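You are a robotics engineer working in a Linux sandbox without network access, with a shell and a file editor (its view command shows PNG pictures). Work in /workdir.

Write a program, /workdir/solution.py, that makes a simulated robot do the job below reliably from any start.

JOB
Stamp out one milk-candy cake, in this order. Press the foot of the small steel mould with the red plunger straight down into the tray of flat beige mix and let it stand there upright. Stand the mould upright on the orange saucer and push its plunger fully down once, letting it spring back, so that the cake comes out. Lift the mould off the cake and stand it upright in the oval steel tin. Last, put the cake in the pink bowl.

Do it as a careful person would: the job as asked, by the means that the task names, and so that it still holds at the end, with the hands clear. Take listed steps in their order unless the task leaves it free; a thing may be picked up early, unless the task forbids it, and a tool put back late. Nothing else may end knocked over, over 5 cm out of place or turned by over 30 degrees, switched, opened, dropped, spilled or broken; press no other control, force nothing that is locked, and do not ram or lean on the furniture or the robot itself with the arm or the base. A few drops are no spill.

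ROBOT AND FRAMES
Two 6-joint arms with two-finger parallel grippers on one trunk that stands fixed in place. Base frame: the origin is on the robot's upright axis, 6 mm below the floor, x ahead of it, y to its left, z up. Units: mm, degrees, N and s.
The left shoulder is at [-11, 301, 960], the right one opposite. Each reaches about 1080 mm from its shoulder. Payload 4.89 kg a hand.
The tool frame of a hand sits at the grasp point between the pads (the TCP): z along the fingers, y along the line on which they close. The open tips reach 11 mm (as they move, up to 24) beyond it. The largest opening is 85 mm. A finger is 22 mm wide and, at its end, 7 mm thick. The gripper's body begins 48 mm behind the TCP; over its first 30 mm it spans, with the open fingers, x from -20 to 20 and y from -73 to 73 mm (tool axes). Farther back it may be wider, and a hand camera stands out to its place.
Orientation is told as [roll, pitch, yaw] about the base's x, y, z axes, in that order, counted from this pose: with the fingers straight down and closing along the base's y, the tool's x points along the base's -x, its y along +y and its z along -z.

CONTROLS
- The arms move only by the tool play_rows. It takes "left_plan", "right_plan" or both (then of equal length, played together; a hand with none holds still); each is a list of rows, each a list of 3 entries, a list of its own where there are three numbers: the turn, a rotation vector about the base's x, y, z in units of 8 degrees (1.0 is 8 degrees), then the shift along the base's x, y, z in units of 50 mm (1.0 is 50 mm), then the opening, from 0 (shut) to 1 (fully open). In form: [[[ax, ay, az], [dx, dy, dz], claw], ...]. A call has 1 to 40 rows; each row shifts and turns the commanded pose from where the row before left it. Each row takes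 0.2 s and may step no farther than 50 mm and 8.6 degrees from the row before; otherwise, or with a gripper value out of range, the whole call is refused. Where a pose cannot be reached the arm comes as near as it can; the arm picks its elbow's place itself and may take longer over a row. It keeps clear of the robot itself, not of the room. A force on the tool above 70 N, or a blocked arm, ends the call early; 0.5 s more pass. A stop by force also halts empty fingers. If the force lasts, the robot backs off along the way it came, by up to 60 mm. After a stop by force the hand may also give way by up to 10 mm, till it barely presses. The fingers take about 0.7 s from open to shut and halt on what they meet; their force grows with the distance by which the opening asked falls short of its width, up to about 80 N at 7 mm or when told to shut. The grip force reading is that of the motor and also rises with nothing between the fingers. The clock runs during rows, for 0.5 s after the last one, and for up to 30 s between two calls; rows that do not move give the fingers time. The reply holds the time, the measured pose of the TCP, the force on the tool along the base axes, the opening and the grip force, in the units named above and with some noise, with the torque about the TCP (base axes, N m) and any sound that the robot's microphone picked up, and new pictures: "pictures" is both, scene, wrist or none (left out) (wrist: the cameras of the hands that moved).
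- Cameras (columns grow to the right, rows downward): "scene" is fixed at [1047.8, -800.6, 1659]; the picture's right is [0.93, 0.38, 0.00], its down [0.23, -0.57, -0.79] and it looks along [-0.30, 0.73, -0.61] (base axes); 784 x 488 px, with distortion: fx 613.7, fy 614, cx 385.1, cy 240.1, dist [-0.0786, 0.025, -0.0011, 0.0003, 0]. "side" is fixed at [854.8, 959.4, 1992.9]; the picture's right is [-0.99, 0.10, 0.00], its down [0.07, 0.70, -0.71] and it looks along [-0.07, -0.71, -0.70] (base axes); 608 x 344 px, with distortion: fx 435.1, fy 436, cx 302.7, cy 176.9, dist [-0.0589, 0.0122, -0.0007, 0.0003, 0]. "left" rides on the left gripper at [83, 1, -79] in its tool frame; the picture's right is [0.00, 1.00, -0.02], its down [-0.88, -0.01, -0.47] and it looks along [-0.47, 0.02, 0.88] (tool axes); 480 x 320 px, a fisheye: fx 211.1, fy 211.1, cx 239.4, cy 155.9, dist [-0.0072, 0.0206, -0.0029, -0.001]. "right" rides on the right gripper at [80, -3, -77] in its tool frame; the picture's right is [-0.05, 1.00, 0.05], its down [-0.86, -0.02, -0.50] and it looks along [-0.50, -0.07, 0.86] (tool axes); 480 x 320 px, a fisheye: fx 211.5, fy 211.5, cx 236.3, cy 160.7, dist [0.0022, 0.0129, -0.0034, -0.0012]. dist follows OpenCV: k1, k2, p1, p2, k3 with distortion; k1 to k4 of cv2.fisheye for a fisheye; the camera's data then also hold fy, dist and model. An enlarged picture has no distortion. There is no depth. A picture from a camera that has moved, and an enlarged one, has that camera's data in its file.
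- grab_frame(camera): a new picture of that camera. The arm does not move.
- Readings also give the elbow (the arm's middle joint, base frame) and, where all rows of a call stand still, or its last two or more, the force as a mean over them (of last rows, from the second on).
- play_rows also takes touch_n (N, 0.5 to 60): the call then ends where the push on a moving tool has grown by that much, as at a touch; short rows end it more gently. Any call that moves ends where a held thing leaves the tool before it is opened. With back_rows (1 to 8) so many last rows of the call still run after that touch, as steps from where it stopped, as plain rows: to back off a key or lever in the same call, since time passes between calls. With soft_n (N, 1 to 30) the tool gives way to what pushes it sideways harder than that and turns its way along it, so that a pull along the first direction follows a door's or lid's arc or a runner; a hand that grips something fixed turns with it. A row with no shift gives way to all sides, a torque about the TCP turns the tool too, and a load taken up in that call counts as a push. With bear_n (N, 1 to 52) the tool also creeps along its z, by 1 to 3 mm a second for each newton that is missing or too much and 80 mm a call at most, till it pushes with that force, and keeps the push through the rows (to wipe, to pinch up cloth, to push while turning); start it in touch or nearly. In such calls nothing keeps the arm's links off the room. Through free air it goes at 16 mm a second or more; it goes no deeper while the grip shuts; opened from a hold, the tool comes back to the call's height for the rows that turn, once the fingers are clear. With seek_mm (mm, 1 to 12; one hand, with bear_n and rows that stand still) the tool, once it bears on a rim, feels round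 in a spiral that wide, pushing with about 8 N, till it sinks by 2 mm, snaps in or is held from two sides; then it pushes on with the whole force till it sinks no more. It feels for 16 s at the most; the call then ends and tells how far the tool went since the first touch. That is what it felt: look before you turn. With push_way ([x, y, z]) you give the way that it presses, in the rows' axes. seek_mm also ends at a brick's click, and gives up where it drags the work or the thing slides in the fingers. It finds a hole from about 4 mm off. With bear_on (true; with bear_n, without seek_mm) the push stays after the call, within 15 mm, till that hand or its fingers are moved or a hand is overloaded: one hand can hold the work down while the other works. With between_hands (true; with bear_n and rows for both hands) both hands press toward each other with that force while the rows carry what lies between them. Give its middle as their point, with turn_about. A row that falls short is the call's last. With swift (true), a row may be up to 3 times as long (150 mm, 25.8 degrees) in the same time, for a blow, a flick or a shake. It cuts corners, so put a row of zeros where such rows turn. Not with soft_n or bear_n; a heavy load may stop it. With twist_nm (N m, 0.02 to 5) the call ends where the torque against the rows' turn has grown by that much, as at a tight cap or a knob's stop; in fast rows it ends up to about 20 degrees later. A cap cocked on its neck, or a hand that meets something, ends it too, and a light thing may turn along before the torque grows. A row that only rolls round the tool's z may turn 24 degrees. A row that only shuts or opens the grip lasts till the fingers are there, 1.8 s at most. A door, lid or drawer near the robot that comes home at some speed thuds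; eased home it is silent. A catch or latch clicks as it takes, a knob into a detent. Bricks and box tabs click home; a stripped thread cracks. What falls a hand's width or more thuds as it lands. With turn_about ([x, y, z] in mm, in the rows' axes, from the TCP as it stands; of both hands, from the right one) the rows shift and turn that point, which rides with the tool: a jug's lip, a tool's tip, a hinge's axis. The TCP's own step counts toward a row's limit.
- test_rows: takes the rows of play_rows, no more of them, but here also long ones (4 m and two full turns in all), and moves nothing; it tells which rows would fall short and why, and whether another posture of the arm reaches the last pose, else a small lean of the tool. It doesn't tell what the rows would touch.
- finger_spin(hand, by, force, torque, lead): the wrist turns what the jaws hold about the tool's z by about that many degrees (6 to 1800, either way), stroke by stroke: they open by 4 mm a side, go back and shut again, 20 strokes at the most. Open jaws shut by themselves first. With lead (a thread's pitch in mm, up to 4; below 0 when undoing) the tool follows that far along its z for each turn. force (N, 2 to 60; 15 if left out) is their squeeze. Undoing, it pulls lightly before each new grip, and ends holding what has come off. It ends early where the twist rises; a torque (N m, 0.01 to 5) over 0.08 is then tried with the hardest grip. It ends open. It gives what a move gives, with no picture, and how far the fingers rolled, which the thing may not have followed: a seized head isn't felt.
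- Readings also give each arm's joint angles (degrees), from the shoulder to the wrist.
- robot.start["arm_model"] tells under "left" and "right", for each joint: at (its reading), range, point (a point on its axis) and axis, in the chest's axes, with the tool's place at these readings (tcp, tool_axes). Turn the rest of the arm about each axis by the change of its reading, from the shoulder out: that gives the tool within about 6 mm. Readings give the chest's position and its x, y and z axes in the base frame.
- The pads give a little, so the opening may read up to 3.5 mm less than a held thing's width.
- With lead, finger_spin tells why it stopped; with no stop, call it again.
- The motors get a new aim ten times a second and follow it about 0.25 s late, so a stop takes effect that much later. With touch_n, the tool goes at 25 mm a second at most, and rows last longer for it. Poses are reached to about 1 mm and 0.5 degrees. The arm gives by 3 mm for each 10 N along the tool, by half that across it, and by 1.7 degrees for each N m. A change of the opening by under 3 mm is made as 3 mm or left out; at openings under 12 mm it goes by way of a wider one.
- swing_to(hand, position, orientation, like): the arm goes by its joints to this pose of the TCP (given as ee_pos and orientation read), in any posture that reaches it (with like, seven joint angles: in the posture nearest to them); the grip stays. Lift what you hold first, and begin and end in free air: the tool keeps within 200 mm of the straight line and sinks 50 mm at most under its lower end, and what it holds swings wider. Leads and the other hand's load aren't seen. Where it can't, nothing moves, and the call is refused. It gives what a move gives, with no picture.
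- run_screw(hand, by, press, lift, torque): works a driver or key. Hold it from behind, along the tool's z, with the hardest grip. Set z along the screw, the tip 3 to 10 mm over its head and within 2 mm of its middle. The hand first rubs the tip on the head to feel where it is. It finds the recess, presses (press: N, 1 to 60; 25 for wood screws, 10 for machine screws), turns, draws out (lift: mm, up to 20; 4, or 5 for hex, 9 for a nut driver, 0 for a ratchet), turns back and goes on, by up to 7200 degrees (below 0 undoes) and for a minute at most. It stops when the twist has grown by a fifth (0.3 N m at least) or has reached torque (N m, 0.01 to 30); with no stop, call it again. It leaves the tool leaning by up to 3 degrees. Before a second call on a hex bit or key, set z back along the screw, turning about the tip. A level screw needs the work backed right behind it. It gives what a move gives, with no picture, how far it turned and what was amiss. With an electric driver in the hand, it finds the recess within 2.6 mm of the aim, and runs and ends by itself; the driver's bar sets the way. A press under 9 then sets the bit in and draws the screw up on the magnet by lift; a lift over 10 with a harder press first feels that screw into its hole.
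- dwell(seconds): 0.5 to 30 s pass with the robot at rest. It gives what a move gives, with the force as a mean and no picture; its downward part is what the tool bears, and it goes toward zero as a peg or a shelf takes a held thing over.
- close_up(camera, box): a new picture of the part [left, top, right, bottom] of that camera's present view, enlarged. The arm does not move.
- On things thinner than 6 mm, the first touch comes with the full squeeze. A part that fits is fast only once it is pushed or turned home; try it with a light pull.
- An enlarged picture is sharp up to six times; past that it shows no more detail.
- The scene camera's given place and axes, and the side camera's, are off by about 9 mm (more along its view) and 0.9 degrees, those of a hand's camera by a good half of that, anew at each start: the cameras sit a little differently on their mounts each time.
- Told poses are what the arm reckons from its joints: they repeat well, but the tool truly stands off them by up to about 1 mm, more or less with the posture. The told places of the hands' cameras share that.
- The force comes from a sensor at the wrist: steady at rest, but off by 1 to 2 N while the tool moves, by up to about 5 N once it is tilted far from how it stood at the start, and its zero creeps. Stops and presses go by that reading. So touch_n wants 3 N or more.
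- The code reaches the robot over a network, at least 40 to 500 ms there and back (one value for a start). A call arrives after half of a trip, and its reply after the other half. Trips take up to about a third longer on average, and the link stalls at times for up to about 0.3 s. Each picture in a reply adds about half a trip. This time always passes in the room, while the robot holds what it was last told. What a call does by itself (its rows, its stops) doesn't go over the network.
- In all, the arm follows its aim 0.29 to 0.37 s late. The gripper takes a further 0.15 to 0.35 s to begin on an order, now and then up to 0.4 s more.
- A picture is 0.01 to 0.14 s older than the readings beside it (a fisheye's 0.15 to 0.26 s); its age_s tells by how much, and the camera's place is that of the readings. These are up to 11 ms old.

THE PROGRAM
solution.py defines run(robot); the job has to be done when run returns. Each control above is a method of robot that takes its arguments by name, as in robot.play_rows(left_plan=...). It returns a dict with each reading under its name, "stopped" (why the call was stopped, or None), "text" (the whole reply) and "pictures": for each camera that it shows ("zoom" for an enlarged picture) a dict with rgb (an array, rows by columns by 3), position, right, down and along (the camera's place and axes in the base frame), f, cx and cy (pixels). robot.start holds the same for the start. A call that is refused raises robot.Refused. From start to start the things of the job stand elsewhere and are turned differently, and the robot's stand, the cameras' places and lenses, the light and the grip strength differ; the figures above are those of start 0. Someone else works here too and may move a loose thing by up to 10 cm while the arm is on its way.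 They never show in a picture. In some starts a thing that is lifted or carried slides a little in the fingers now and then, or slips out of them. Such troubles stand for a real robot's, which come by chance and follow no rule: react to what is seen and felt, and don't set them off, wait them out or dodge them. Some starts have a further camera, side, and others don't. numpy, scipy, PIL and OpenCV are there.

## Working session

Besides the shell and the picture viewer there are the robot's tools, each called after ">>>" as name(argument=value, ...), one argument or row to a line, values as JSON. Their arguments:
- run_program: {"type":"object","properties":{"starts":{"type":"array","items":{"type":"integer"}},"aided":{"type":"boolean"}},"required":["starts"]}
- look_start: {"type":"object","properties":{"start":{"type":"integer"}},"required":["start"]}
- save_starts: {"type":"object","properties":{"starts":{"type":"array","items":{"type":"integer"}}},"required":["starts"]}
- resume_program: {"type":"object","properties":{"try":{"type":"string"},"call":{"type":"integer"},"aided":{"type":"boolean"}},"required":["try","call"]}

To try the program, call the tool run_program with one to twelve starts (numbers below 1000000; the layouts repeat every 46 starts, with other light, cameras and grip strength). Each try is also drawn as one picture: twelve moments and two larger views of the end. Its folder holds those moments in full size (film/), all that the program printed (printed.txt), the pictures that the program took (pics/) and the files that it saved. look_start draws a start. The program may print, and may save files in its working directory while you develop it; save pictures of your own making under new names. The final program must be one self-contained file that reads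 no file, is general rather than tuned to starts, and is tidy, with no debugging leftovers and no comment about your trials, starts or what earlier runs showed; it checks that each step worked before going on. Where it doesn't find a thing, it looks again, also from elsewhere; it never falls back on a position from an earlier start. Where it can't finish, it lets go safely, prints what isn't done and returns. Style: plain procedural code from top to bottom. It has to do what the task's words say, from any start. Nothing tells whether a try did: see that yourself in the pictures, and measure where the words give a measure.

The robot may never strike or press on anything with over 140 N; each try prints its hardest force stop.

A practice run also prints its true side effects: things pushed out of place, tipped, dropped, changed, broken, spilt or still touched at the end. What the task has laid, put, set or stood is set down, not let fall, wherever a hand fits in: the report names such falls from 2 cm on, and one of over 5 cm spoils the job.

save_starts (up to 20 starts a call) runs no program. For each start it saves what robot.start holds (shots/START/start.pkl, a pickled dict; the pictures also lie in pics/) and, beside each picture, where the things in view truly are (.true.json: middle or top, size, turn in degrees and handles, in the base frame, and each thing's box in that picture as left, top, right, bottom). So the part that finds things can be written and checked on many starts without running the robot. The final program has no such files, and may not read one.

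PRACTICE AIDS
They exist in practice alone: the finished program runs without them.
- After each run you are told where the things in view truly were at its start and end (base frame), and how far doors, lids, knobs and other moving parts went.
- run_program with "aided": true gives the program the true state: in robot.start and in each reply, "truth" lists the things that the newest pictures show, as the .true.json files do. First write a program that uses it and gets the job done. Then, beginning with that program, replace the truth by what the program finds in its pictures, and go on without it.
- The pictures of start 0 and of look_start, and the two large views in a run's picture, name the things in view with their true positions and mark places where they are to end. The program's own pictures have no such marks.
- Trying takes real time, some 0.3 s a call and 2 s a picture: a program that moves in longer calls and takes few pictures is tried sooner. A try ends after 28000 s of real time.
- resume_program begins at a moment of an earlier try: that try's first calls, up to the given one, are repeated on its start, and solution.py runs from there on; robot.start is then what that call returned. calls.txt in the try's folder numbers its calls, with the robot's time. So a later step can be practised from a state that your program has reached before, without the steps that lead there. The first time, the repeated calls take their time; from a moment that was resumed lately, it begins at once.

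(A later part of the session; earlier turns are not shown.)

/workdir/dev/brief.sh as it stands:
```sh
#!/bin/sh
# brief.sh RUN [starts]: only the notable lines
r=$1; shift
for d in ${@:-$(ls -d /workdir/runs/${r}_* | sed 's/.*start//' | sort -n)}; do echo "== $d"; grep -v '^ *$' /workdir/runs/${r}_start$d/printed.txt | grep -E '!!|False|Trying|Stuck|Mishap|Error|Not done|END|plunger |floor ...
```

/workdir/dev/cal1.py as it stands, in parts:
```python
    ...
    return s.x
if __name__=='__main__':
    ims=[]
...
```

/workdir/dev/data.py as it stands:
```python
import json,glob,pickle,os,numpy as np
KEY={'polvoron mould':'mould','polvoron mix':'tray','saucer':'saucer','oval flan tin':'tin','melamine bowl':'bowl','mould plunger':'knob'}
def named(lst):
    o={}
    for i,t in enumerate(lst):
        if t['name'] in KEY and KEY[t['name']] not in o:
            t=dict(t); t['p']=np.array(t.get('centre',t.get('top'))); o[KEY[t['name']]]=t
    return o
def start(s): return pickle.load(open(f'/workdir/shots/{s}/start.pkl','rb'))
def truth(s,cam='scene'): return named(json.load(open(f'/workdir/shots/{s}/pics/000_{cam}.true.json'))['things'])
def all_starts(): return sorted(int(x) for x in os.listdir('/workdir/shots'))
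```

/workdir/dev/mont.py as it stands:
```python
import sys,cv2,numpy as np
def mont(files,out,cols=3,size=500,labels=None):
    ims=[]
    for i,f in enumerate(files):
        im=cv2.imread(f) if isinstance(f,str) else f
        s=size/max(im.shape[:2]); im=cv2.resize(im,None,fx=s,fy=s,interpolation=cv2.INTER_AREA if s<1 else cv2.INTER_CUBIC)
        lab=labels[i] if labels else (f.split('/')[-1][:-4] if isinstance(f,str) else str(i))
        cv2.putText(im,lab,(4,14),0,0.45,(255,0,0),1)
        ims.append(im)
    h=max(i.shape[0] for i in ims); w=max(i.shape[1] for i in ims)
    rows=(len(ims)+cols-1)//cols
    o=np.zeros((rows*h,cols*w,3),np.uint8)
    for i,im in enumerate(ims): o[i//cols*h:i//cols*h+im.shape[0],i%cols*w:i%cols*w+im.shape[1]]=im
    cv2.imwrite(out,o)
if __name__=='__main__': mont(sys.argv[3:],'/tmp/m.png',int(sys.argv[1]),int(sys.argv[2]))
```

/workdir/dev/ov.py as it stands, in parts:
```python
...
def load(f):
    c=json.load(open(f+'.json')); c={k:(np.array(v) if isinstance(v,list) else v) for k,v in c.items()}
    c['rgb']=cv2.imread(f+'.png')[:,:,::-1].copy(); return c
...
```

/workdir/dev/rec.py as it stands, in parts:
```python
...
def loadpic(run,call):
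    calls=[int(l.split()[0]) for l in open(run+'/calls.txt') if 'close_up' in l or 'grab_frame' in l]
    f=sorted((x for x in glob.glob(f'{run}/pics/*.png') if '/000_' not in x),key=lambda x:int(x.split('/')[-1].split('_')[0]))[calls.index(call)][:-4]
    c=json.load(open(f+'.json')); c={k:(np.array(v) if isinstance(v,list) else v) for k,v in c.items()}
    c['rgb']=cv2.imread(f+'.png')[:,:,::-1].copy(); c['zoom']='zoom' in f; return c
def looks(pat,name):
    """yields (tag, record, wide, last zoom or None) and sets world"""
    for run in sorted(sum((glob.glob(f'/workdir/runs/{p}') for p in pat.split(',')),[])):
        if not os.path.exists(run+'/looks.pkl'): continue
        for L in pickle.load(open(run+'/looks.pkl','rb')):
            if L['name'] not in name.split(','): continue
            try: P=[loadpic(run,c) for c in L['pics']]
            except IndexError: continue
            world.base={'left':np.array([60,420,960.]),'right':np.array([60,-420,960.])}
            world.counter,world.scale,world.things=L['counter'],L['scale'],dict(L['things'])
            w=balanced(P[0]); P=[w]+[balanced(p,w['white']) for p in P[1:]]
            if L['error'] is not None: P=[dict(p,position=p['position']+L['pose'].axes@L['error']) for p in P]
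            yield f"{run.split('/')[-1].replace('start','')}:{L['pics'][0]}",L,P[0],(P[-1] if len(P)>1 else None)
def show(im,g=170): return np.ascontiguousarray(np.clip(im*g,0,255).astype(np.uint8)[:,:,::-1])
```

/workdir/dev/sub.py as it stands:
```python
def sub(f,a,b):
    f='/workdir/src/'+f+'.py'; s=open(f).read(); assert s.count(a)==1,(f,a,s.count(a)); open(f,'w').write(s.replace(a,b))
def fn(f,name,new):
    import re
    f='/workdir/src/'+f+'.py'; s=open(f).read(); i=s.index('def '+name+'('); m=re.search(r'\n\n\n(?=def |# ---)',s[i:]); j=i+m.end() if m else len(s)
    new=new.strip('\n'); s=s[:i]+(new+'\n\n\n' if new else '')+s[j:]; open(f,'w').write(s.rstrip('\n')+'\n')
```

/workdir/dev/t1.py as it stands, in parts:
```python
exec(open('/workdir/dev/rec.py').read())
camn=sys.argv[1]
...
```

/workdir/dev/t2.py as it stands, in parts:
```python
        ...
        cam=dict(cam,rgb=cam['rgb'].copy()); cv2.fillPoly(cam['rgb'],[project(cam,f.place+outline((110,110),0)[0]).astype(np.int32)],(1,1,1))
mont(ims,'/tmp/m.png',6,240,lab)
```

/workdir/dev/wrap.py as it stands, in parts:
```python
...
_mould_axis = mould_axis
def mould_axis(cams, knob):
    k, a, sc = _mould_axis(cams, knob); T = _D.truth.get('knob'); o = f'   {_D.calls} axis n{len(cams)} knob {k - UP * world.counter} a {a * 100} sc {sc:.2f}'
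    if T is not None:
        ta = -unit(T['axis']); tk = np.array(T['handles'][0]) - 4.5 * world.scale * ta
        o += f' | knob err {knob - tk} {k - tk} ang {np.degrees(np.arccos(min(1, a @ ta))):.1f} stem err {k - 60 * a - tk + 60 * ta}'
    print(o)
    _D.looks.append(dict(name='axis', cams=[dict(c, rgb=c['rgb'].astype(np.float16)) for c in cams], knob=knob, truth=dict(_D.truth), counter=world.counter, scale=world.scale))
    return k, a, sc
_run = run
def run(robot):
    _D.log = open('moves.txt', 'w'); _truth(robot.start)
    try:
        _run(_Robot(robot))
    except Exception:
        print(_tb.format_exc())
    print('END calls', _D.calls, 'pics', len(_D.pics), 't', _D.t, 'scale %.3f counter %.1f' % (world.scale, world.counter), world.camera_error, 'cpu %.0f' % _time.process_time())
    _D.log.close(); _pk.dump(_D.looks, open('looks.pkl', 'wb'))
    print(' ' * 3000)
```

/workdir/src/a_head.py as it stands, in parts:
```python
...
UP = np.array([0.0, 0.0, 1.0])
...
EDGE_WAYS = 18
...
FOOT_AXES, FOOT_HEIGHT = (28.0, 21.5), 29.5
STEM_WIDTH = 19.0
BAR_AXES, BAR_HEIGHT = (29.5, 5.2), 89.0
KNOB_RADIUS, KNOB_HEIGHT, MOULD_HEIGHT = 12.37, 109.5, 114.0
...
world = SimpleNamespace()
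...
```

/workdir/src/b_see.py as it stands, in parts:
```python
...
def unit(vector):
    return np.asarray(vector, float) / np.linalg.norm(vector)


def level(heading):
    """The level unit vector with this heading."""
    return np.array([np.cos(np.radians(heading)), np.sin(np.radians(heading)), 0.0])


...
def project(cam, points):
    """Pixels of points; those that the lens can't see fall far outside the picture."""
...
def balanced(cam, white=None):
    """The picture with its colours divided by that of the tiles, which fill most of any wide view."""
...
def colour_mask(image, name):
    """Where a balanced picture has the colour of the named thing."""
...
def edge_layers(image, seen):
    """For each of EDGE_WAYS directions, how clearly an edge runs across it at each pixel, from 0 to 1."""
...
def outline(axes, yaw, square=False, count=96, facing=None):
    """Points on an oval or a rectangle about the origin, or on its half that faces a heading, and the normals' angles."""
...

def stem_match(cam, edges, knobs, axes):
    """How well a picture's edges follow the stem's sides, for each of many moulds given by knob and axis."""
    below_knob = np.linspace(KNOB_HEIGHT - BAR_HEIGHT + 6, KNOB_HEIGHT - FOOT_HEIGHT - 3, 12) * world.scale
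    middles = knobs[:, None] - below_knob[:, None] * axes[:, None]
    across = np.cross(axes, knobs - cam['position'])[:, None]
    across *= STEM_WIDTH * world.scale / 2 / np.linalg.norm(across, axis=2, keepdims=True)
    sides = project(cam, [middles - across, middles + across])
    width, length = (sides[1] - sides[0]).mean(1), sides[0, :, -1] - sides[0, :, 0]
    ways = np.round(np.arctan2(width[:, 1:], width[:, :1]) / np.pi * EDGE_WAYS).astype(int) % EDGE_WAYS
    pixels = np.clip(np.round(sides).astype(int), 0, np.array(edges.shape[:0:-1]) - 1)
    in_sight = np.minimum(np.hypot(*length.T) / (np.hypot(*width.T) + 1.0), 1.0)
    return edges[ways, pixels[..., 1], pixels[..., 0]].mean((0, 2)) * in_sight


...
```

>>> run_program(
  starts=[20,21,26,30],
  aided=true,
)

```text
start 20: the program ran to its end; ended at 144 s after 77 calls; force stops 0; side effects: polvoron mould tipped; polvoron mould was dropped, not set down; picture: runs/015_start20/film.png
truly, at the start (base frame, mm): polvoron mould middle [819.0, -109.0, 985.0], turned -97.0 degrees; polvoron mix top [793.0, 60.0, 958.0], turned 170.0 degrees; saucer middle [870.0, 423.0, 948.0], turned -109.0 degrees; mould plunger middle [819.0, -109.0, 1050.0], slid to -0.0 (shut 0.0, open 13.0); oval flan tin middle [812.0, -345.0, 958.0], turned -54.0 degrees; melamine bowl middle [970.0, 33.0, 969.0], turned -167.0 degrees
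truly, at the end (base frame, mm): polvoron mould middle [828.0, 39.0, 976.0], turned -93.0 degrees; polvoron mix top [794.0, 60.0, 958.0], turned 170.0 degrees; saucer middle [870.0, 423.0, 948.0], turned -109.0 degrees; mould plunger middle [892.0, 34.0, 964.0], slid to -0.0 (shut 0.0, open 13.0); oval flan tin middle [812.0, -345.0, 958.0], turned -54.0 degrees; melamine bowl middle [975.0, 33.0, 969.0], turned -166.0 degrees
truly, parts that move: mould plunger slides from 0 (shut) to 13 (open) mm: -0 at the start, -0 to -0 on the way, -0 at the end; bowl cabinet left drawer slides from 0 (shut) to 351 (open) mm: 0 at the start, 0 to 0 on the way, 0 at the end; bowl cabinet right drawer slides from 0 (shut) to 351 (open) mm: 0 at the start, 0 to 0 on the way, 0 at the end; ice crusher lid turns from 0 (shut) to 110 (open) degrees: -0 at the start, -0 to -0 on the way, -0 at the end; ice crusher crank turns from 0 (shut) to 360 (open) degrees: 0 at the start, 0 to 0 on the way, 0 at the end

start 21: the program ran to its end; ended at 486 s after 245 calls; force stops 0; side effects: polvoron on the floor; polvoron mould was dropped, not set down; picture: runs/015_start21/film.png
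truly, at the start (base frame, mm): polvoron mould middle [439.0, -1081.0, 852.0], turned -44.0 degrees; polvoron mix top [454.0, -919.0, 829.0], turned 169.0 degrees; saucer middle [327.0, -641.0, 822.0], turned 106.0 degrees; mould plunger middle [439.0, -1081.0, 909.0], slid to -0.0 (shut 0.0, open 11.0); oval flan tin middle [446.0, -1273.0, 830.0], turned -168.0 degrees; melamine bowl middle [612.0, -919.0, 839.0], turned -160.0 degrees; lined paper pouch middle [609.0, -524.0, 814.0], its own corners [[535.0, -485.0, 813.0], [545.0, -577.0, 813.0], [682.0, -563.0, 813.0], [673.0, -471.0, 814.0]], 100% lying open; sealer time dial middle [675.0, -432.0, 848.0], turned to 0.0 degrees (shut 0.0, open 240.0); sealer arm middle [737.0, -252.0, 995.0], turned to -0.0 degrees (shut 0.0, open 50.0); saucer middle [584.0, -772.0, 822.0], turned -174.0 degrees
truly, at the end (base frame, mm): polvoron mould middle [158.0, -1015.0, 45.0], turned 80.0 degrees; polvoron mix top [453.0, -919.0, 829.0], turned 168.0 degrees; saucer middle [327.0, -641.0, 822.0], turned 106.0 degrees; mould plunger middle [158.0, -1015.0, 101.0], slid to -0.0 (shut 0.0, open 11.0); oval flan tin middle [446.0, -1273.0, 830.0], turned -168.0 degrees; melamine bowl middle [612.0, -919.0, 839.0], turned -160.0 degrees
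truly, parts that move: mould plunger slides from 0 (shut) to 11 (open) mm: -0 at the start, -0 to -0 on the way, -0 at the end; sealer time dial turns from 0 (shut) to 240 (open) degrees: 0 at the start, 0 to 0 on the way, 0 at the end; sealer arm turns from 0 (shut) to 50 (open) degrees: -0 at the start, -0 to -0 on the way, -0 at the end; ice crusher lid turns from 0 (shut) to 110 (open) degrees: -0 at the start, -0 to -0 on the way, -0 at the end; bowl cabinet left drawer slides from 0 (shut) to 302 (open) mm: 0 at the start, 0 to 0 on the way, 0 at the end; bowl cabinet right drawer slides from 0 (shut) to 302 (open) mm: 0 at the start, 0 to 0 on the way, 0 at the end; ice crusher crank turns from 0 (shut) to 360 (open) degrees: 0 at the start, 0 to 0 on the way, 0 at the end; baking cabinet right drawer slides from 0 (shut) to 302 (open) mm: 45.7 at the start, 45.7 to 45.7 on the way, 45.7 at the end

start 26: the program ran to its end; ended at 211 s after 98 calls; force stops 0; side effects: polvoron mould tipped; picture: runs/015_start26/film.png
truly, at the start (base frame, mm): polvoron mould middle [687.0, -132.0, 946.0], turned -36.0 degrees; polvoron mix top [715.0, -13.0, 920.0], turned 173.0 degrees; saucer middle [743.0, 312.0, 912.0], turned 161.0 degrees; mould plunger middle [687.0, -132.0, 1009.0], slid to -0.0 (shut 0.0, open 12.0); oval flan tin middle [763.0, -371.0, 920.0], turned -134.0 degrees; melamine bowl middle [1069.0, 136.0, 931.0], turned -137.0 degrees; tray of polvoron mix middle [715.0, -13.0, 918.0], turned 173.0 degrees
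truly, at the end (base frame, mm): polvoron mould middle [714.0, 167.0, 921.0], turned -91.0 degrees; polvoron mix top [716.0, -13.0, 920.0], turned 173.0 degrees; saucer middle [743.0, 312.0, 912.0], turned 161.0 degrees; mould plunger middle [652.0, 168.0, 914.0], slid to -0.0 (shut 0.0, open 12.0); oval flan tin middle [763.0, -371.0, 920.0], turned -134.0 degrees; melamine bowl middle [1069.0, 136.0, 931.0], turned -137.0 degrees
truly, parts that move: mould plunger slides from 0 (shut) to 12 (open) mm: -0 at the start, -0 to 0.1 on the way, -0 at the end; bowl cabinet left drawer slides from 0 (shut) to 337 (open) mm: 53.9 at the start, 53.9 to 53.9 on the way, 53.9 at the end; ice crusher lid turns from 0 (shut) to 110 (open) degrees: -0 at the start, -0 to -0 on the way, -0 at the end; bowl cabinet right drawer slides from 0 (shut) to 337 (open) mm: 0 at the start, 0 to 0 on the way, 0 at the end; baking cabinet right drawer slides from 0 (shut) to 337 (open) mm: 55.5 at the start, 55.5 to 55.5 on the way, 55.5 at the end; ice crusher crank turns from 0 (shut) to 360 (open) degrees: 0 at the start, 0 to 0 on the way, 0 at the end

start 30: the program ran to its end; ended at 251 s after 101 calls; force stops 0; side effects: polvoron mould tipped; ice bowl was pushed out of place; picture: runs/015_start30/film.png
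truly, at the start (base frame, mm): polvoron mould middle [901.0, -124.0, 854.0], turned 101.0 degrees; polvoron mix top [798.0, 157.0, 830.0], turned 173.0 degrees; saucer middle [766.0, 318.0, 822.0], turned -11.0 degrees; mould plunger middle [901.0, -124.0, 911.0], slid to -0.0 (shut 0.0, open 11.0); oval flan tin middle [763.0, -345.0, 830.0], turned 103.0 degrees; melamine bowl middle [951.0, 128.0, 840.0], turned 171.0 degrees
truly, at the end (base frame, mm): polvoron mould middle [884.0, 157.0, 849.0], turned 69.0 degrees; polvoron mix top [798.0, 157.0, 830.0], turned 173.0 degrees; saucer middle [766.0, 318.0, 822.0], turned -11.0 degrees; mould plunger middle [933.0, 130.0, 834.0], slid to -0.0 (shut 0.0, open 11.0); oval flan tin middle [763.0, -345.0, 830.0], turned 103.0 degrees; melamine bowl middle [942.0, 137.0, 853.0], turned 174.0 degrees
truly, parts that move: mould plunger slides from 0 (shut) to 11 (open) mm: -0 at the start, -0 to -0 on the way, -0 at the end; ice crusher crank turns from 0 (shut) to 360 (open) degrees: 0 at the start, 0 to 0 on the way, 0 at the end; ice crusher lid turns from 0 (shut) to 110 (open) degrees: -0 at the start, -0 to -0 on the way, -0 at the end
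```

```bash
cd /workdir && sed -i 's/cut -c1-170/cut -c1-210/' dev/brief.sh; sh dev/brief.sh 015
```

```text
== 20
DROPPED at [ 784.5   32.4 1110.3]
Trying again, because test drop
  !! bowl moved [970.  33. 969.] -> [975.  33. 969.] tilt 0 calls 45..53
   75 axis n2 knob [892.4  38.7  24.2] a [ 92.8 -12.1  35.4] sc 0.54 | knob err [ 0.  -0.2  1.4] [0.9 4.4 0.6] ang 31.8 stem err [  4.    6.8 -32. ]
Not done: pressing the mould into the mix, standing it on the saucer, pushing its plunger, standing it in the tin, putting the cake in the bowl; no arm can take hold of the toppled mould.
END calls 77 pics 39 t 144.3 scale 1.021 counter 940.3 {'right': array([ 0.6,  5.2, -2.5]), 'left': array([0.2, 0.5, 1.7])} cpu 8
== 21
DROPPED at [ 452.8 -937.5  982.7]
Trying again, because test drop
   74 axis n3 knob [  432.1 -1065.7    14.4] a [-92.9  37.   -0.1] sc 0.60 | knob err [-0.5  0.1  3.1] [-0.5 -0.1  2.9] ang 5.9 stem err [ 0.4  1.2 -3.1]
[74 t121] bare_spot
righting right 68 [231. -22.   2.   2. 600.] [ 47.  62.   0.  32. 509.] [  396.2 -1125.8   812.9]
rested at [-0.1 -0.1  8.3] [-2.6, 0.3, 0.3]
  !! mould moved [  484. -1088.   830.] -> [  392. -1121.   853.] tilt 0 calls 76..94
   104 axis n3 knob [  392.2 -1122.6    96.4] a [-96.9  -9.6 -22.9] sc 0.25 | knob err [0.1 0.1 1. ] [ 0.2 -1.6  1.3] ang 103.2 stem err [58.3  4.2 75. ]
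Trying again, because stopped in row 7 (right hand): the held thing left the tool; the commanded pose is now the measured one
   160 axis n3 knob [ 372.  -965.4   45.6] a [-84.9 -52.7   2.6] sc 0.64 | knob err [-0.3  0.6  2.5] [-0.2  0.4  2.5] ang 2.4 stem err [ 1.  -1.5  1.5]
[160 t286] bare_spot
righting right 74 [286. -14.   4.  16. 517.] [ 47.  62.   0.  32. 470.] [  396.2 -1085.5   812.9]
rested at [0.  0.4 9.2] [-3.4, -0.4, -0.2]
  !! mould moved [ 419. -934.  855.] -> [  394. -1085.   853.] tilt 0 calls 162..179
   189 axis n3 knob [  393.7 -1085.     96.5] a [  7.5 -32.1  94.4] sc 0.22 | knob err [-0.2  0.3  1.4] [-0.3 -0.   1.3] ang 19.2 stem err [-4.8 19.2  4.6]
DROPPED at [ 384.  -963.1  983.2]
Trying again, because test drop
Not done: standing it on the saucer, pushing its plunger, standing it in the tin, putting the cake in the bowl; the mould is not to be seen where and as it should be.
END calls 245 pics 105 t 486.0 scale 0.877 counter 812.9 {'right': array([ 0.3,  0.7, -1.5]), 'left': array([  4.9,   9.7, -11.3])} cpu 17
== 26
DROPPED at [ 704.2   -9.2 1069.3]
Trying again, because test drop
   63 axis n3 knob [870.4   9.2  14.3] a [ 84.9  23.1 -47.5] sc 0.47 | knob err [0.  1.5 1.5] [-0.6  2.1  0.8] ang 6.0 stem err [2.4 0.3 5.9]
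[63 t115] bare_spot
righting left 115 [ 39.  -4. -13.   3. 767.] [191.  19.  -4.   9. 709.] [706.  167.2 900.2]
rested at [-0.  -0.4  4.7] [-0.2, 0.1, 3.6]
  !! mould moved [815.  -5. 938.] -> [714. 167. 921.] tilt 96 calls 65..85
   95 axis n3 knob [653.3 167.2  15.1] a [-96.4 -14.1  22.4] sc 0.42 | knob err [ 0.7 -1.3  0.3] [ 0.9 -0.8  0.9] ang 20.5 stem err [ -1.    7.7 -18.6]
Not done: pressing the mould into the mix, standing it on the saucer, pushing its plunger, standing it in the tin, putting the cake in the bowl; no arm can take hold of the toppled mould.
END calls 98 pics 43 t 211.2 scale 0.991 counter 900.2 {'right': array([-0.3, -2.6, -2.7]), 'left': array([-7.6,  0.3,  9.4])} cpu 10
== 30
Trying again, because the mould is not in the fingers
DROPPED at [810.9  79.4 982.2]
Trying again, because test drop
  !! bowl moved [951. 128. 840.] -> [942. 137. 853.] tilt 36 calls 45..53
Not done: pressing the mould into the mix, standing it on the saucer, pushing its plunger, standing it in the tin, putting the cake in the bowl; the mould is not to be seen where and as it should be.
END calls 101 pics 48 t 250.8 scale 0.896 counter 811.9 {'right': array([-3. ,  0. ,  3.4]), 'left': array([-4.2, -4.7, 14.4])} cpu 10
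```

```bash
cd /workdir && grep -B1 -h "left the tool" runs/014_start13/moves.txt runs/014_start19/moves.txt runs/015_start21/moves.txt | cut -c1-130; cat > dev/t9.py <<'E'
exec(open('/workdir/dev/rec.py').read())
def cases(pat):
    for run in sorted(sum((glob.glob(f'/workdir/runs/{p}') for p in pat.split(',')),[])):
        if not os.path.exists(run+'/looks.pkl'): continue
        for i,L in enumerate(pickle.load(open(run+'/looks.pkl','rb'))):
            if L['name']!='axis' or 'knob' not in L['truth']: continue
            world.counter,world.scale=L['counter'],L['scale']; T=L['truth']['knob']; ta=-unit(T['axis']); tk=np.array(T['handles'][0])-4.5*world.scale*ta
            yield f"{run.split('/')[-1].replace('start','')}:{i}",[dict(c,rgb=c['rgb'].astype(np.float32)) for c in L['cams']],L['knob'],tk,ta
if __name__=='__main__':
    rows=[]
    for tag,cams,knob,tk,ta in cases(sys.argv[1]):
        t0=time.time(); k,a,sc=mould_axis(cams,knob)[:3]; e=k-60*a-tk+60*ta
        print(tag,len(cams),'tilt %.0f sc %.2f ang %.1f'%(np.degrees(np.arccos(ta[2])),sc,np.degrees(np.arccos(min(1,a@ta)))),e,'%.1fs'%(time.time()-t0))
        if len(sys.argv)>2 and np.linalg.norm(e)>float(sys.argv[2]):
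            row=[]
            for c in (cams*2)[:3]:
                u=project(c,tk-50*ta); z=3.3*211/c['f']/1.3; M=np.array([[z,0,130-z*u[0]],[0,z,130-z*u[1]]]); im=cv2.warpAffine(show(c['rgb']),M,(260,260),flags=cv2.INTER_CUBIC)
                for d in(0,30,60,90): cv2.circle(im,tuple((M@np.r_[project(c,k-d*a),1]).astype(int)),2,(0,255,0),-1)
                cv2.putText(im,tag,(3,14),0,.45,(0,0,255)); row.append(im)
            rows.append(np.hstack(row))
    if rows:
        rows=rows[:10]; rows+=[rows[0]*0]*(len(rows)%2); cv2.imwrite('/tmp/m.png',np.vstack([np.hstack(rows[i:i+2]) for i in range(0,len(rows),2)]))
E
python3 dev/t9.py '015*' 0
```

```text
48 t92.3 left n12 [790.2, 128.9, 1109.2] [0.3, 45.4, 157.4] F[1.4, -2.7, 0.5] w19.2 gf30.8 q[8.8, 22.5, 0.0, 88.9, 156.0, 79.9, 17
50 t94.6 left n8 [894.3, 271.6, 1108.4] [0.2, 45.0, 167.8] F[1.3, -3.5, 1.0] w0.0 gf20.4 q[-2.0, 30.6, 0.0, 76.5, 151.2, 79.8, 169
--
40 t71.8 left n11 [610.7, 601.8, 1117.5] [-0.1, 45.2, -89.6] F[1.4, -1.4, -2.2] w19.2 gf49.0 q[-15.1, 8.8, 0.0, 98.5, 121.5, 133.4
42 t74.7 left n8 [468.2, 697.3, 1116.9] [0.2, 45.1, -74.3] F[1.4, -0.6, -1.1] w0.0 gf32.9 q[-30.5, -2.9, 0.0, 111.0, 122.8, 133.2,
--
144 t268.2 right n9 [462.7, -913.1, 913.8] [-0.1, 45.0, 36.8] F[-0.5, 0.6, 2.1] w16.5 gf63.2 q[-47.5, 32.8, 0.0, 91.8, 119.0, 134.
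145 t270.2 right n7 [462.6, -913.0, 982.8] [-0.1, 45.0, 36.8] F[-1.2, -0.1, 3.3] w0.0 gf50.7 q[-47.5, 28.1, 0.0, 87.8, 110.4, 134.
015_20:7 2 tilt 101 sc 0.54 ang 32.0 [  3.5   6.1 -30.8] 0.2s
015_21:7 3 tilt 96 sc 0.60 ang 1.8 [0.3 1.9 2.9] 0.2s
015_21:8 3 tilt 0 sc 0.26 ang 11.8 [9.6 7.7 2.2] 0.2s
015_21:17 3 tilt 89 sc 0.64 ang 2.4 [ 1.  -1.5  1.5] 0.2s
015_21:18 3 tilt 0 sc 0.22 ang 19.1 [-4.9 19.2  4.7] 0.2s
015_26:7 3 tilt 113 sc 0.47 ang 6.1 [2.4 0.4 5.9] 0.2s
015_26:8 3 tilt 96 sc 0.42 ang 23.6 [ -1.8   8.5 -21.2] 0.2s
```

View /tmp/m.png

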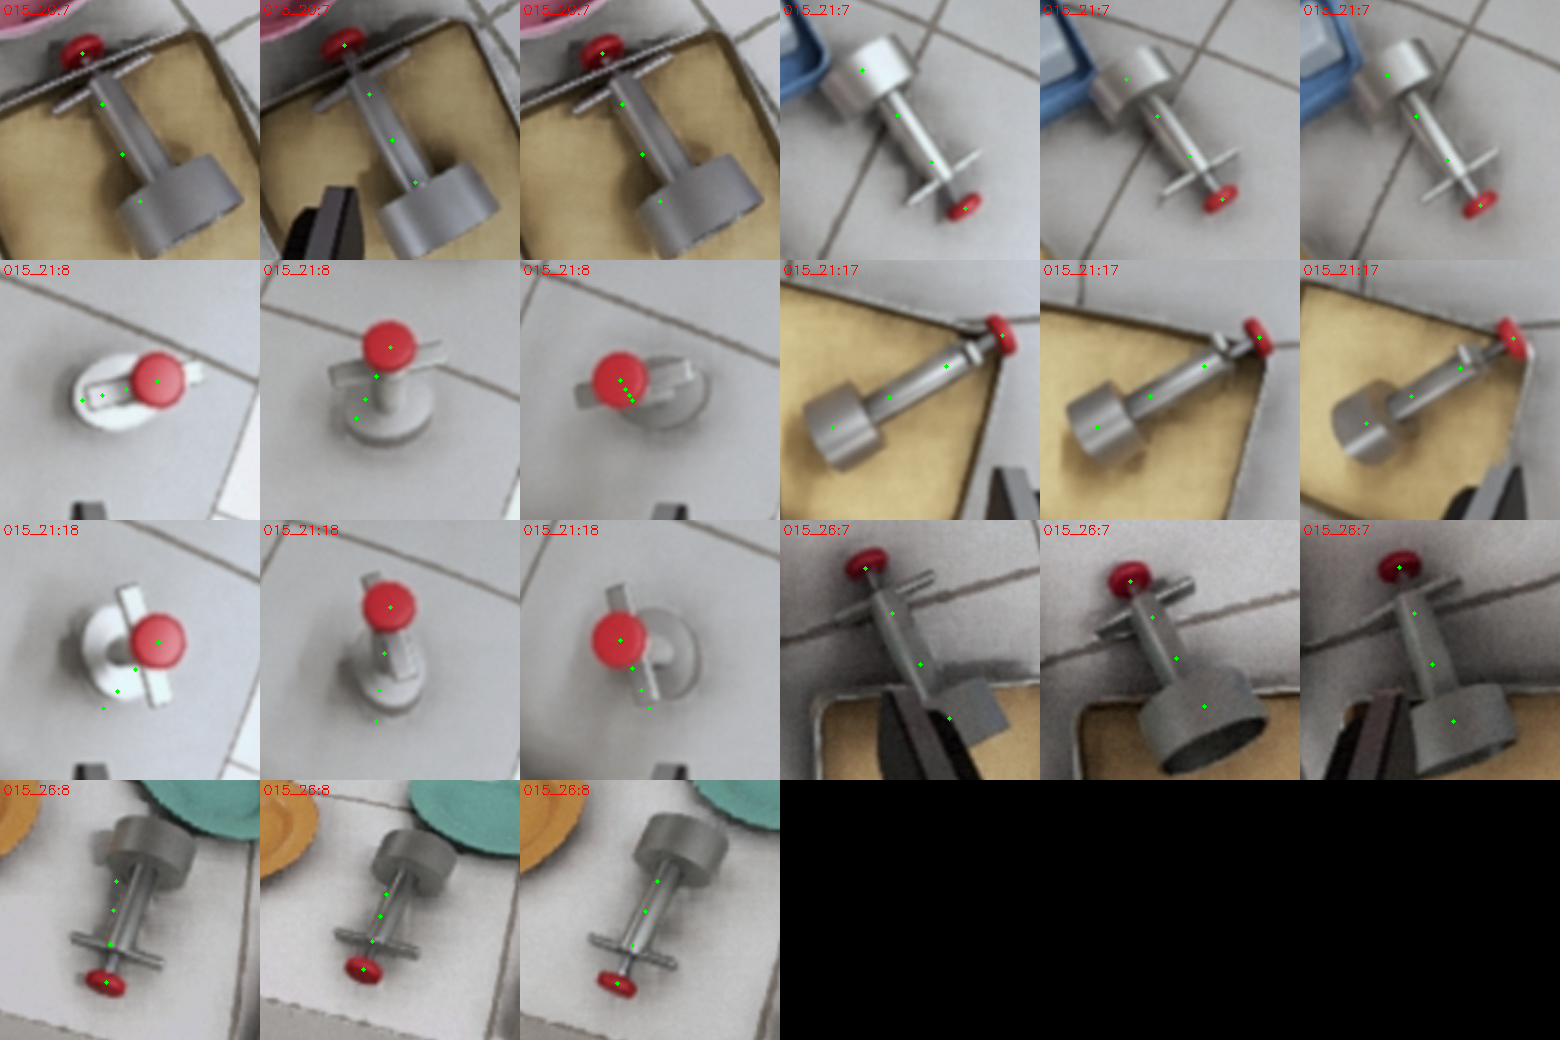

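```bash
cd /workdir && cat > /tmp/e.py <<'E'
exec(open('/workdir/dev/sub.py').read())
fn('b_see','stem_match','''
def mould_outline(sights):
    """Points on the mould's outline as seen along each of many lines of sight, and the way it runs there, in its own axes."""
    arm = np.linspace(13, BAR_AXES[0] - 2, 4)
    parts = [(UP, (STEM_WIDTH / 2, STEM_WIDTH / 2, 0), np.outer(np.linspace(FOOT_HEIGHT + 4, BAR_HEIGHT - 6, 10), UP)),
             (UP, (*FOOT_AXES, 0), np.outer(np.linspace(3, FOOT_HEIGHT - 3, 7), UP)),
             (level(0), (0, BAR_AXES[1], 2.5), np.outer(np.r_[-arm, arm], level(0)) + UP * (BAR_HEIGHT - 1))]
    rim, normal = outline(FOOT_AXES, 0, count=20)
    points = [np.tile(rim + UP * height, (len(sights), 1, 1)) for height in (0, FOOT_HEIGHT)]
    runs = 2 * [level(np.degrees(angle) + 90) for angle in normal]
    for run, half_axes, middles in parts:
        side = np.cross(run, sights)[:, None] * half_axes
        side *= half_axes / np.linalg.norm(side, axis=2, keepdims=True)
        points += [middles - side, middles + side]
        runs += 2 * len(middles) * [run]
    return (np.concatenate(points, 1) - UP * KNOB_HEIGHT) * world.scale, np.array(runs)


def mould_match(cam, edges, knobs, turns):
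    """How well a picture's edges follow the outline of each of many moulds, given by their knobs' places and their turns."""
    points, runs = mould_outline(turns.apply(knobs - cam['position'], inverse=True))
    here, onward = project(cam, knobs[:, None] + [points, points + runs] @ turns.inv().as_matrix())
    normal = np.arctan2(onward[..., 0] - here[..., 0], here[..., 1] - onward[..., 1])
    pixels = np.clip(np.round(here).astype(int), 0, np.array(edges.shape[:0:-1]) - 1)
    return edges[np.round(normal / np.pi * EDGE_WAYS).astype(int) % EDGE_WAYS, pixels[..., 1], pixels[..., 0]].mean(1)
''')
fn('b_see','mould_axis','''
def mould_axis(cams, knob):
    """The knob's place, the way from the foot to it, and how well that matches, from pictures of a mould in any position."""
    edges = [np.array(edge_layers(cam['rgb'], np.pad(np.ones(np.subtract(cam['rgb'].shape[:2], 2)), 1))) for cam in cams]
    scatter = np.random.default_rng(0).standard_normal
    turns = Rotation.from_quat(scatter((30000, 4)))
    foot_heights = knob[2] - world.counter - turns.apply(UP)[:, 2] * KNOB_HEIGHT * world.scale
    turns = turns[(foot_heights > -8) & (foot_heights < 130)]
    knobs = np.tile(knob, (len(turns), 1))
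    for spread in (0.0, 2.0, 1.5, 1.0, 0.7, 0.4):
        turns = turns * Rotation.from_rotvec(spread * scatter(knobs.shape) * (1.5, 1.5, 6.0), degrees=True)
        knobs = knobs + spread / 2 * scatter(knobs.shape)
        scores = np.mean([mould_match(*view, knobs, turns) for view in zip(cams, edges)], 0)
        scores -= 0.005 * np.linalg.norm(knobs - knob, axis=1)
        best = np.repeat(np.argsort(-scores)[:80], 30)
        knobs, turns = knobs[best], turns[best]
    return knobs[0], turns[0].apply(UP), scores.max()
''')
E
python3 /tmp/e.py; python3 dev/t9.py '015*' 0;  grep -v '^ *$' runs/015_start30/printed.txt | cut -c1-200 | sed -n 10,22p; sed -n 34,48p runs/015_start30/calls.txt | cut -c1-150; grep -E '^(3[5-9]|4[0-3]) ' runs/015_start30/moves.txt | cut -c1-110
```

```text
015_20:7 2 tilt 101 sc 0.46 ang 0.7 [0.  0.6 0.7] 1.2s
015_21:7 3 tilt 96 sc 0.39 ang 4.4 [ 2.  -0.3 -1.9] 1.1s
015_21:8 3 tilt 0 sc 0.30 ang 1.9 [ 1.7 -0.3  0.7] 1.4s
015_21:17 3 tilt 89 sc 0.38 ang 4.1 [ 1.2 -1.3 -1. ] 1.3s
015_21:18 3 tilt 0 sc 0.28 ang 1.4 [-0.3  0.   1.9] 1.2s
015_26:7 3 tilt 113 sc 0.37 ang 1.2 [ 0.   0.6 -0.6] 1.1s
015_26:8 3 tilt 96 sc 0.39 ang 0.6 [ 1.4  0.4 -1.2] 1.1s
[30 t51] pick_mould tray
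   39 look l mould True sw49 t45 h170 [ 902.9 -123.3  811.9] yaw 101 sc 0.71 sz 0.000 d 2.3 kz 3.3 | err [1.9 0.7] -2.1 yaw 0 tilt 0
   42 look l mould True sw46 t45 h100 [ 901.4 -123.7  811.9] yaw 101 sc 0.61 sz 0.000 d 1.5 kz 1.6 | err [0.4 0.3] -2.1 yaw 0 tilt 0
Trying again, because the mould is not in the fingers
DROPPED at [810.9  79.4 982.2]
Trying again, because test drop
[50 t105] find mould
  !! bowl moved [951. 128. 840.] -> [942. 137. 853.] tilt 36 calls 45..53
Not done: pressing the mould into the mix, standing it on the saucer, pushing its plunger, standing it in the tin, putting the cake in the bowl; the mould is not to be seen where and as it should be.
[99 t242] empty_hands
END calls 101 pics 48 t 250.8 scale 0.896 counter 811.9 {'right': array([-3. ,  0. ,  3.4]), 'left': array([-4.2, -4.7, 14.4])} cpu 10
34 74.8 s play_rows
35 76.9 s play_rows
36 78.5 s play_rows
37 78.9 s grab_frame
38 79.5 s close_up
39 80.7 s close_up
40 83.3 s play_rows
41 83.8 s grab_frame
42 84.4 s close_up
43 88.7 s play_rows
44 91.1 s play_rows
45 91.5 s grab_frame
46 94.8 s play_rows
47 97.6 s play_rows
48 99.9 s play_rows
35 t76.9 left n5 [777.1, -148.1, 984.0] [0.0, 44.8, -169.0] F[-0.9, 1.4, 0.6] w70.6 gf0.0 q[38.1, 53.8, 0.0, 5
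36 t78.5 left n3 [776.6, -147.3, 981.8] [0.1, 45.3, -168.9] F[-1.3, 1.5, 0.2] w70.6 gf0.1 q[38.1, 53.8, 0.0, 5
40 t83.3 left n6 [847.6, -134.5, 911.5] [-0.1, 45.2, -168.9] F[-1.3, 0.7, 0.3] w48.4 gf0.1 q[34.5, 65.3, 0.0, 
43 t88.7 left n4 [890.3, -125.6, 866.7] [-0.1, 44.7, -168.9] F[-1.1, 1.4, 0.5] w48.4 gf0.0 q[32.4, 74.1, 0.0, 
```

```bash
cd /workdir && grep -E '^44 ' runs/015_start30/moves.txt | cut -c1-110; cat > /tmp/a.py <<'E'
exec(open('/workdir/dev/rec.py').read())
run='/workdir/runs/015_start30'
c=loadpic(run,45); b=balanced(c); print(b['white'])
m=np.dstack([colour_mask(b['rgb'],'knob'),colour_mask(b['rgb'],'reddish'),0*colour_mask(b['rgb'],'knob')])*255
f=sorted(glob.glob(run+'/film/*'))
print(f[-3:])
cv2.imwrite('/tmp/m.png',np.hstack([c['rgb'][:,:,::-1],m.astype(np.uint8),cv2.resize(loadpic(run,53)['rgb'][:,:,::-1],(480,320))]))
E
python3 /tmp/a.py
```

```text
44 t91.1 left n4 [890.3, -125.6, 866.8] [-0.1, 44.7, -168.9] F[-0.9, 1.3, 0.7] w16.8 gf72.3 q[32.4, 74.1, 0.0,
[215.  203.  202.9]
['/workdir/runs/015_start30/film/09_173s.png', '/workdir/runs/015_start30/film/10_212s.png', '/workdir/runs/015_start30/film/11_251s.png']
```

View /tmp/m.png

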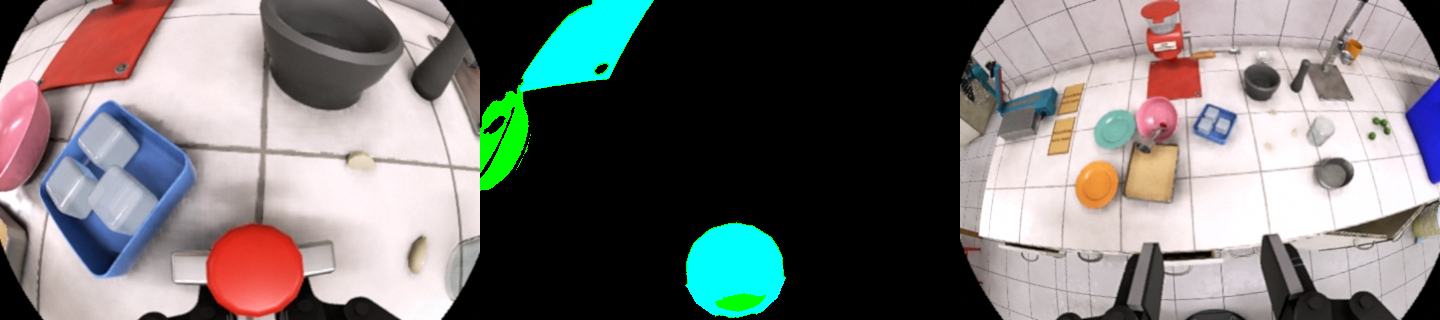

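```bash
cd /workdir && python3 - <<'E'
import glob,re,numpy as np
n=0
for f in sorted(glob.glob('runs/0*/printed.txt')):
    L=[l.rstrip() for l in open(f)]
    for i,l in enumerate(L):
        if l.startswith('slide'):
            v=np.array(re.findall(r'-?\d+\.?\d*',l),float); n+=1
            if np.abs(v).max()>1.5:
                print(f.split('/')[1],l,'|',L[i+1][:70]); print('     ',[x for x in L[i:i+6] if 'mould' in x][:1])
print(n)
E
grep -v '^ *$' runs/014_start11/printed.txt | cut -c1-190 | sed -n '/pick_mould tin/,/pick_cake/p'
```

```text
011_start17 slide [-6.4  0.4 -0.9] | touch at [-0.1 -0.4  3.2] [-1.0, 0.6, 1.1]
      ['   112 look l mould True sw38 t45 h170 [ 771.1 -189.9  916.7] yaw 78 sc 0.60 sz 0.000 d 3.8 kz -2.9 | err [-2.9  1.1] 2.7 yaw 2 tilt 0']
011_start23 slide [ 0.1 -0.4  1.7] | touch at [ 0.3  0.6 -0. ] [1.2, -1.6, 0.1]
      ['   114 look r mould True sw344 t45 h170 [  285.9 -1437.2   812.5] yaw 84 sc 0.33 sz 0.000 d 1.0 kz 0.5 | err [-0.1  0.8] -0.5 yaw 1 tilt 0']
013_start101 slide [  1.7   0.2 -31.9] | touch at [ 0.2  0.2 33.6] [-0.7, -1.5, 2.8]
      ['   121 look l mould True sw31 t45 h170 [ 782.4 -285.7  807.4] yaw 153 sc 0.37 sz 0.000 d 1.4 kz 0.4 | err [-0.6  1.3] -1.6 yaw -2 tilt 0']
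013_start148 slide [-0.2 -0.1 -5.7] | touch at [ 0.3 -0.3  6.5] [-1.3, 0.0, 1.5]
      ['   120 look r mould True sw320 t45 h169 [ 734.3 -303.4  924.6] yaw 72 sc 0.64 sz 0.000 d 1.8 kz 0.2 | err [-0.7 -1.4] -2.4 yaw -1 tilt 0']
013_start4 slide [ 3.3 -0.1 -2.7] | touch at [-0.4  0.4  4.9] [0.4, -1.3, 2.3]
      ['   146 look r mould True sw18 t45 h169 [ 809.  -358.6  919.8] yaw 87 sc 0.58 sz 0.000 d 0.1 kz -1.1 | err [-1.  -0.6] -2.2 yaw 1 tilt 0']
013_start7 slide [ 0.2 -0.   1.6] | touch at [0.2 0.  0.6] [-0.8, 0.4, 0.5]
      ['   126 look l mould True sw17 t45 h171 [ 733.1 -327.7  845.6] yaw 150 sc 0.40 sz 0.000 d 0.6 kz 0.0 | err [ 0.1 -0.7] -0.4 yaw -2 tilt 0']
014_start11 slide [ 16.1   3.2 -24.6] | touch at [-0.6 -0.3 25.8] [-1.7, 1.7, 0.1]
      ['   120 look l mould True sw36 t45 h171 [964.1  39.2 854.2] yaw 129 sc 0.61 sz 0.000 d 16.1 kz 0.7 | err [0.1 1.2] 0.2 yaw 1 tilt 0']
014_start12 slide [-0.2  0.2  1.8] | touch at [ 0.   0.3 -0.3] [2.3, 1.1, 2.8]
      ['   83 look r mould True sw344 t45 h170 [681.5 383.5 855.6] yaw 32 sc 0.56 sz 0.000 d 0.9 kz -0.3 | err [ 0.5 -1.5] 0.6 yaw -2 tilt 0']
014_start16 slide [-0.2 -0.6 -4.8] | touch at [-0.1 -0.1  5.3] [-2.4, 1.5, -1.4]
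      ['   83 look r mould True sw278 t45 h170 [ 599.4 -381.4  834.4] yaw 109 sc 0.57 sz 0.000 d 1.2 kz 1.6 | err [-0.6 -0.4] -0.6 yaw -1 tilt 0']
014_start18 slide [0.  0.6 2. ] | touch at [ 0. -0.  0.] [0.1, 0.1, 1.7]
      ['   124 look l mould True sw24 t45 h170 [ 693.8 -266.6  807.2] yaw 67 sc 0.55 sz 0.000 d 0.7 kz 0.1 | err [0.8 0.4] -1.8 yaw 0 tilt 0']
84
[95 t167] pick_mould tin
   98 look l mould True sw112 t45 h170 [483.4 444.2 855.5] yaw 5 sc 0.76 sz 0.000 d 0.3 kz -0.6 | err [-0.6  0.2] 0.5 yaw -1 tilt 0
   101 look l mould True sw104 t45 h107 [483.3 443.9 855.5] yaw 5 sc 0.70 sz 0.000 d 0.3 kz -1.1 | err [-0.7 -0.1] 0.5 yaw -1 tilt 0
[106 t187] set_mould left tin 4
   109 look l tin True sw32 t45 h169 [950.7  48.  854.2] yaw 116 sc 0.74 sz 1.020 d 1.3 | err [1.7 2. ] 4.2 yaw 1 tilt 0
slide [ 16.1   3.2 -24.6]
touch at [-0.6 -0.3 25.8] [-1.7, 1.7, 0.1]
   118 look l tin True sw36 t45 h171 [950.7  46.7 854.2] yaw 116 sc 0.71 sz 0.980 d 1.3 | err [1.7 0.7] 4.2 yaw 1 tilt 0
   120 look l mould True sw36 t45 h171 [964.1  39.2 854.2] yaw 129 sc 0.61 sz 0.000 d 16.1 kz 0.7 | err [0.1 1.2] 0.2 yaw 1 tilt 0
[120 t212] pick_cake
```

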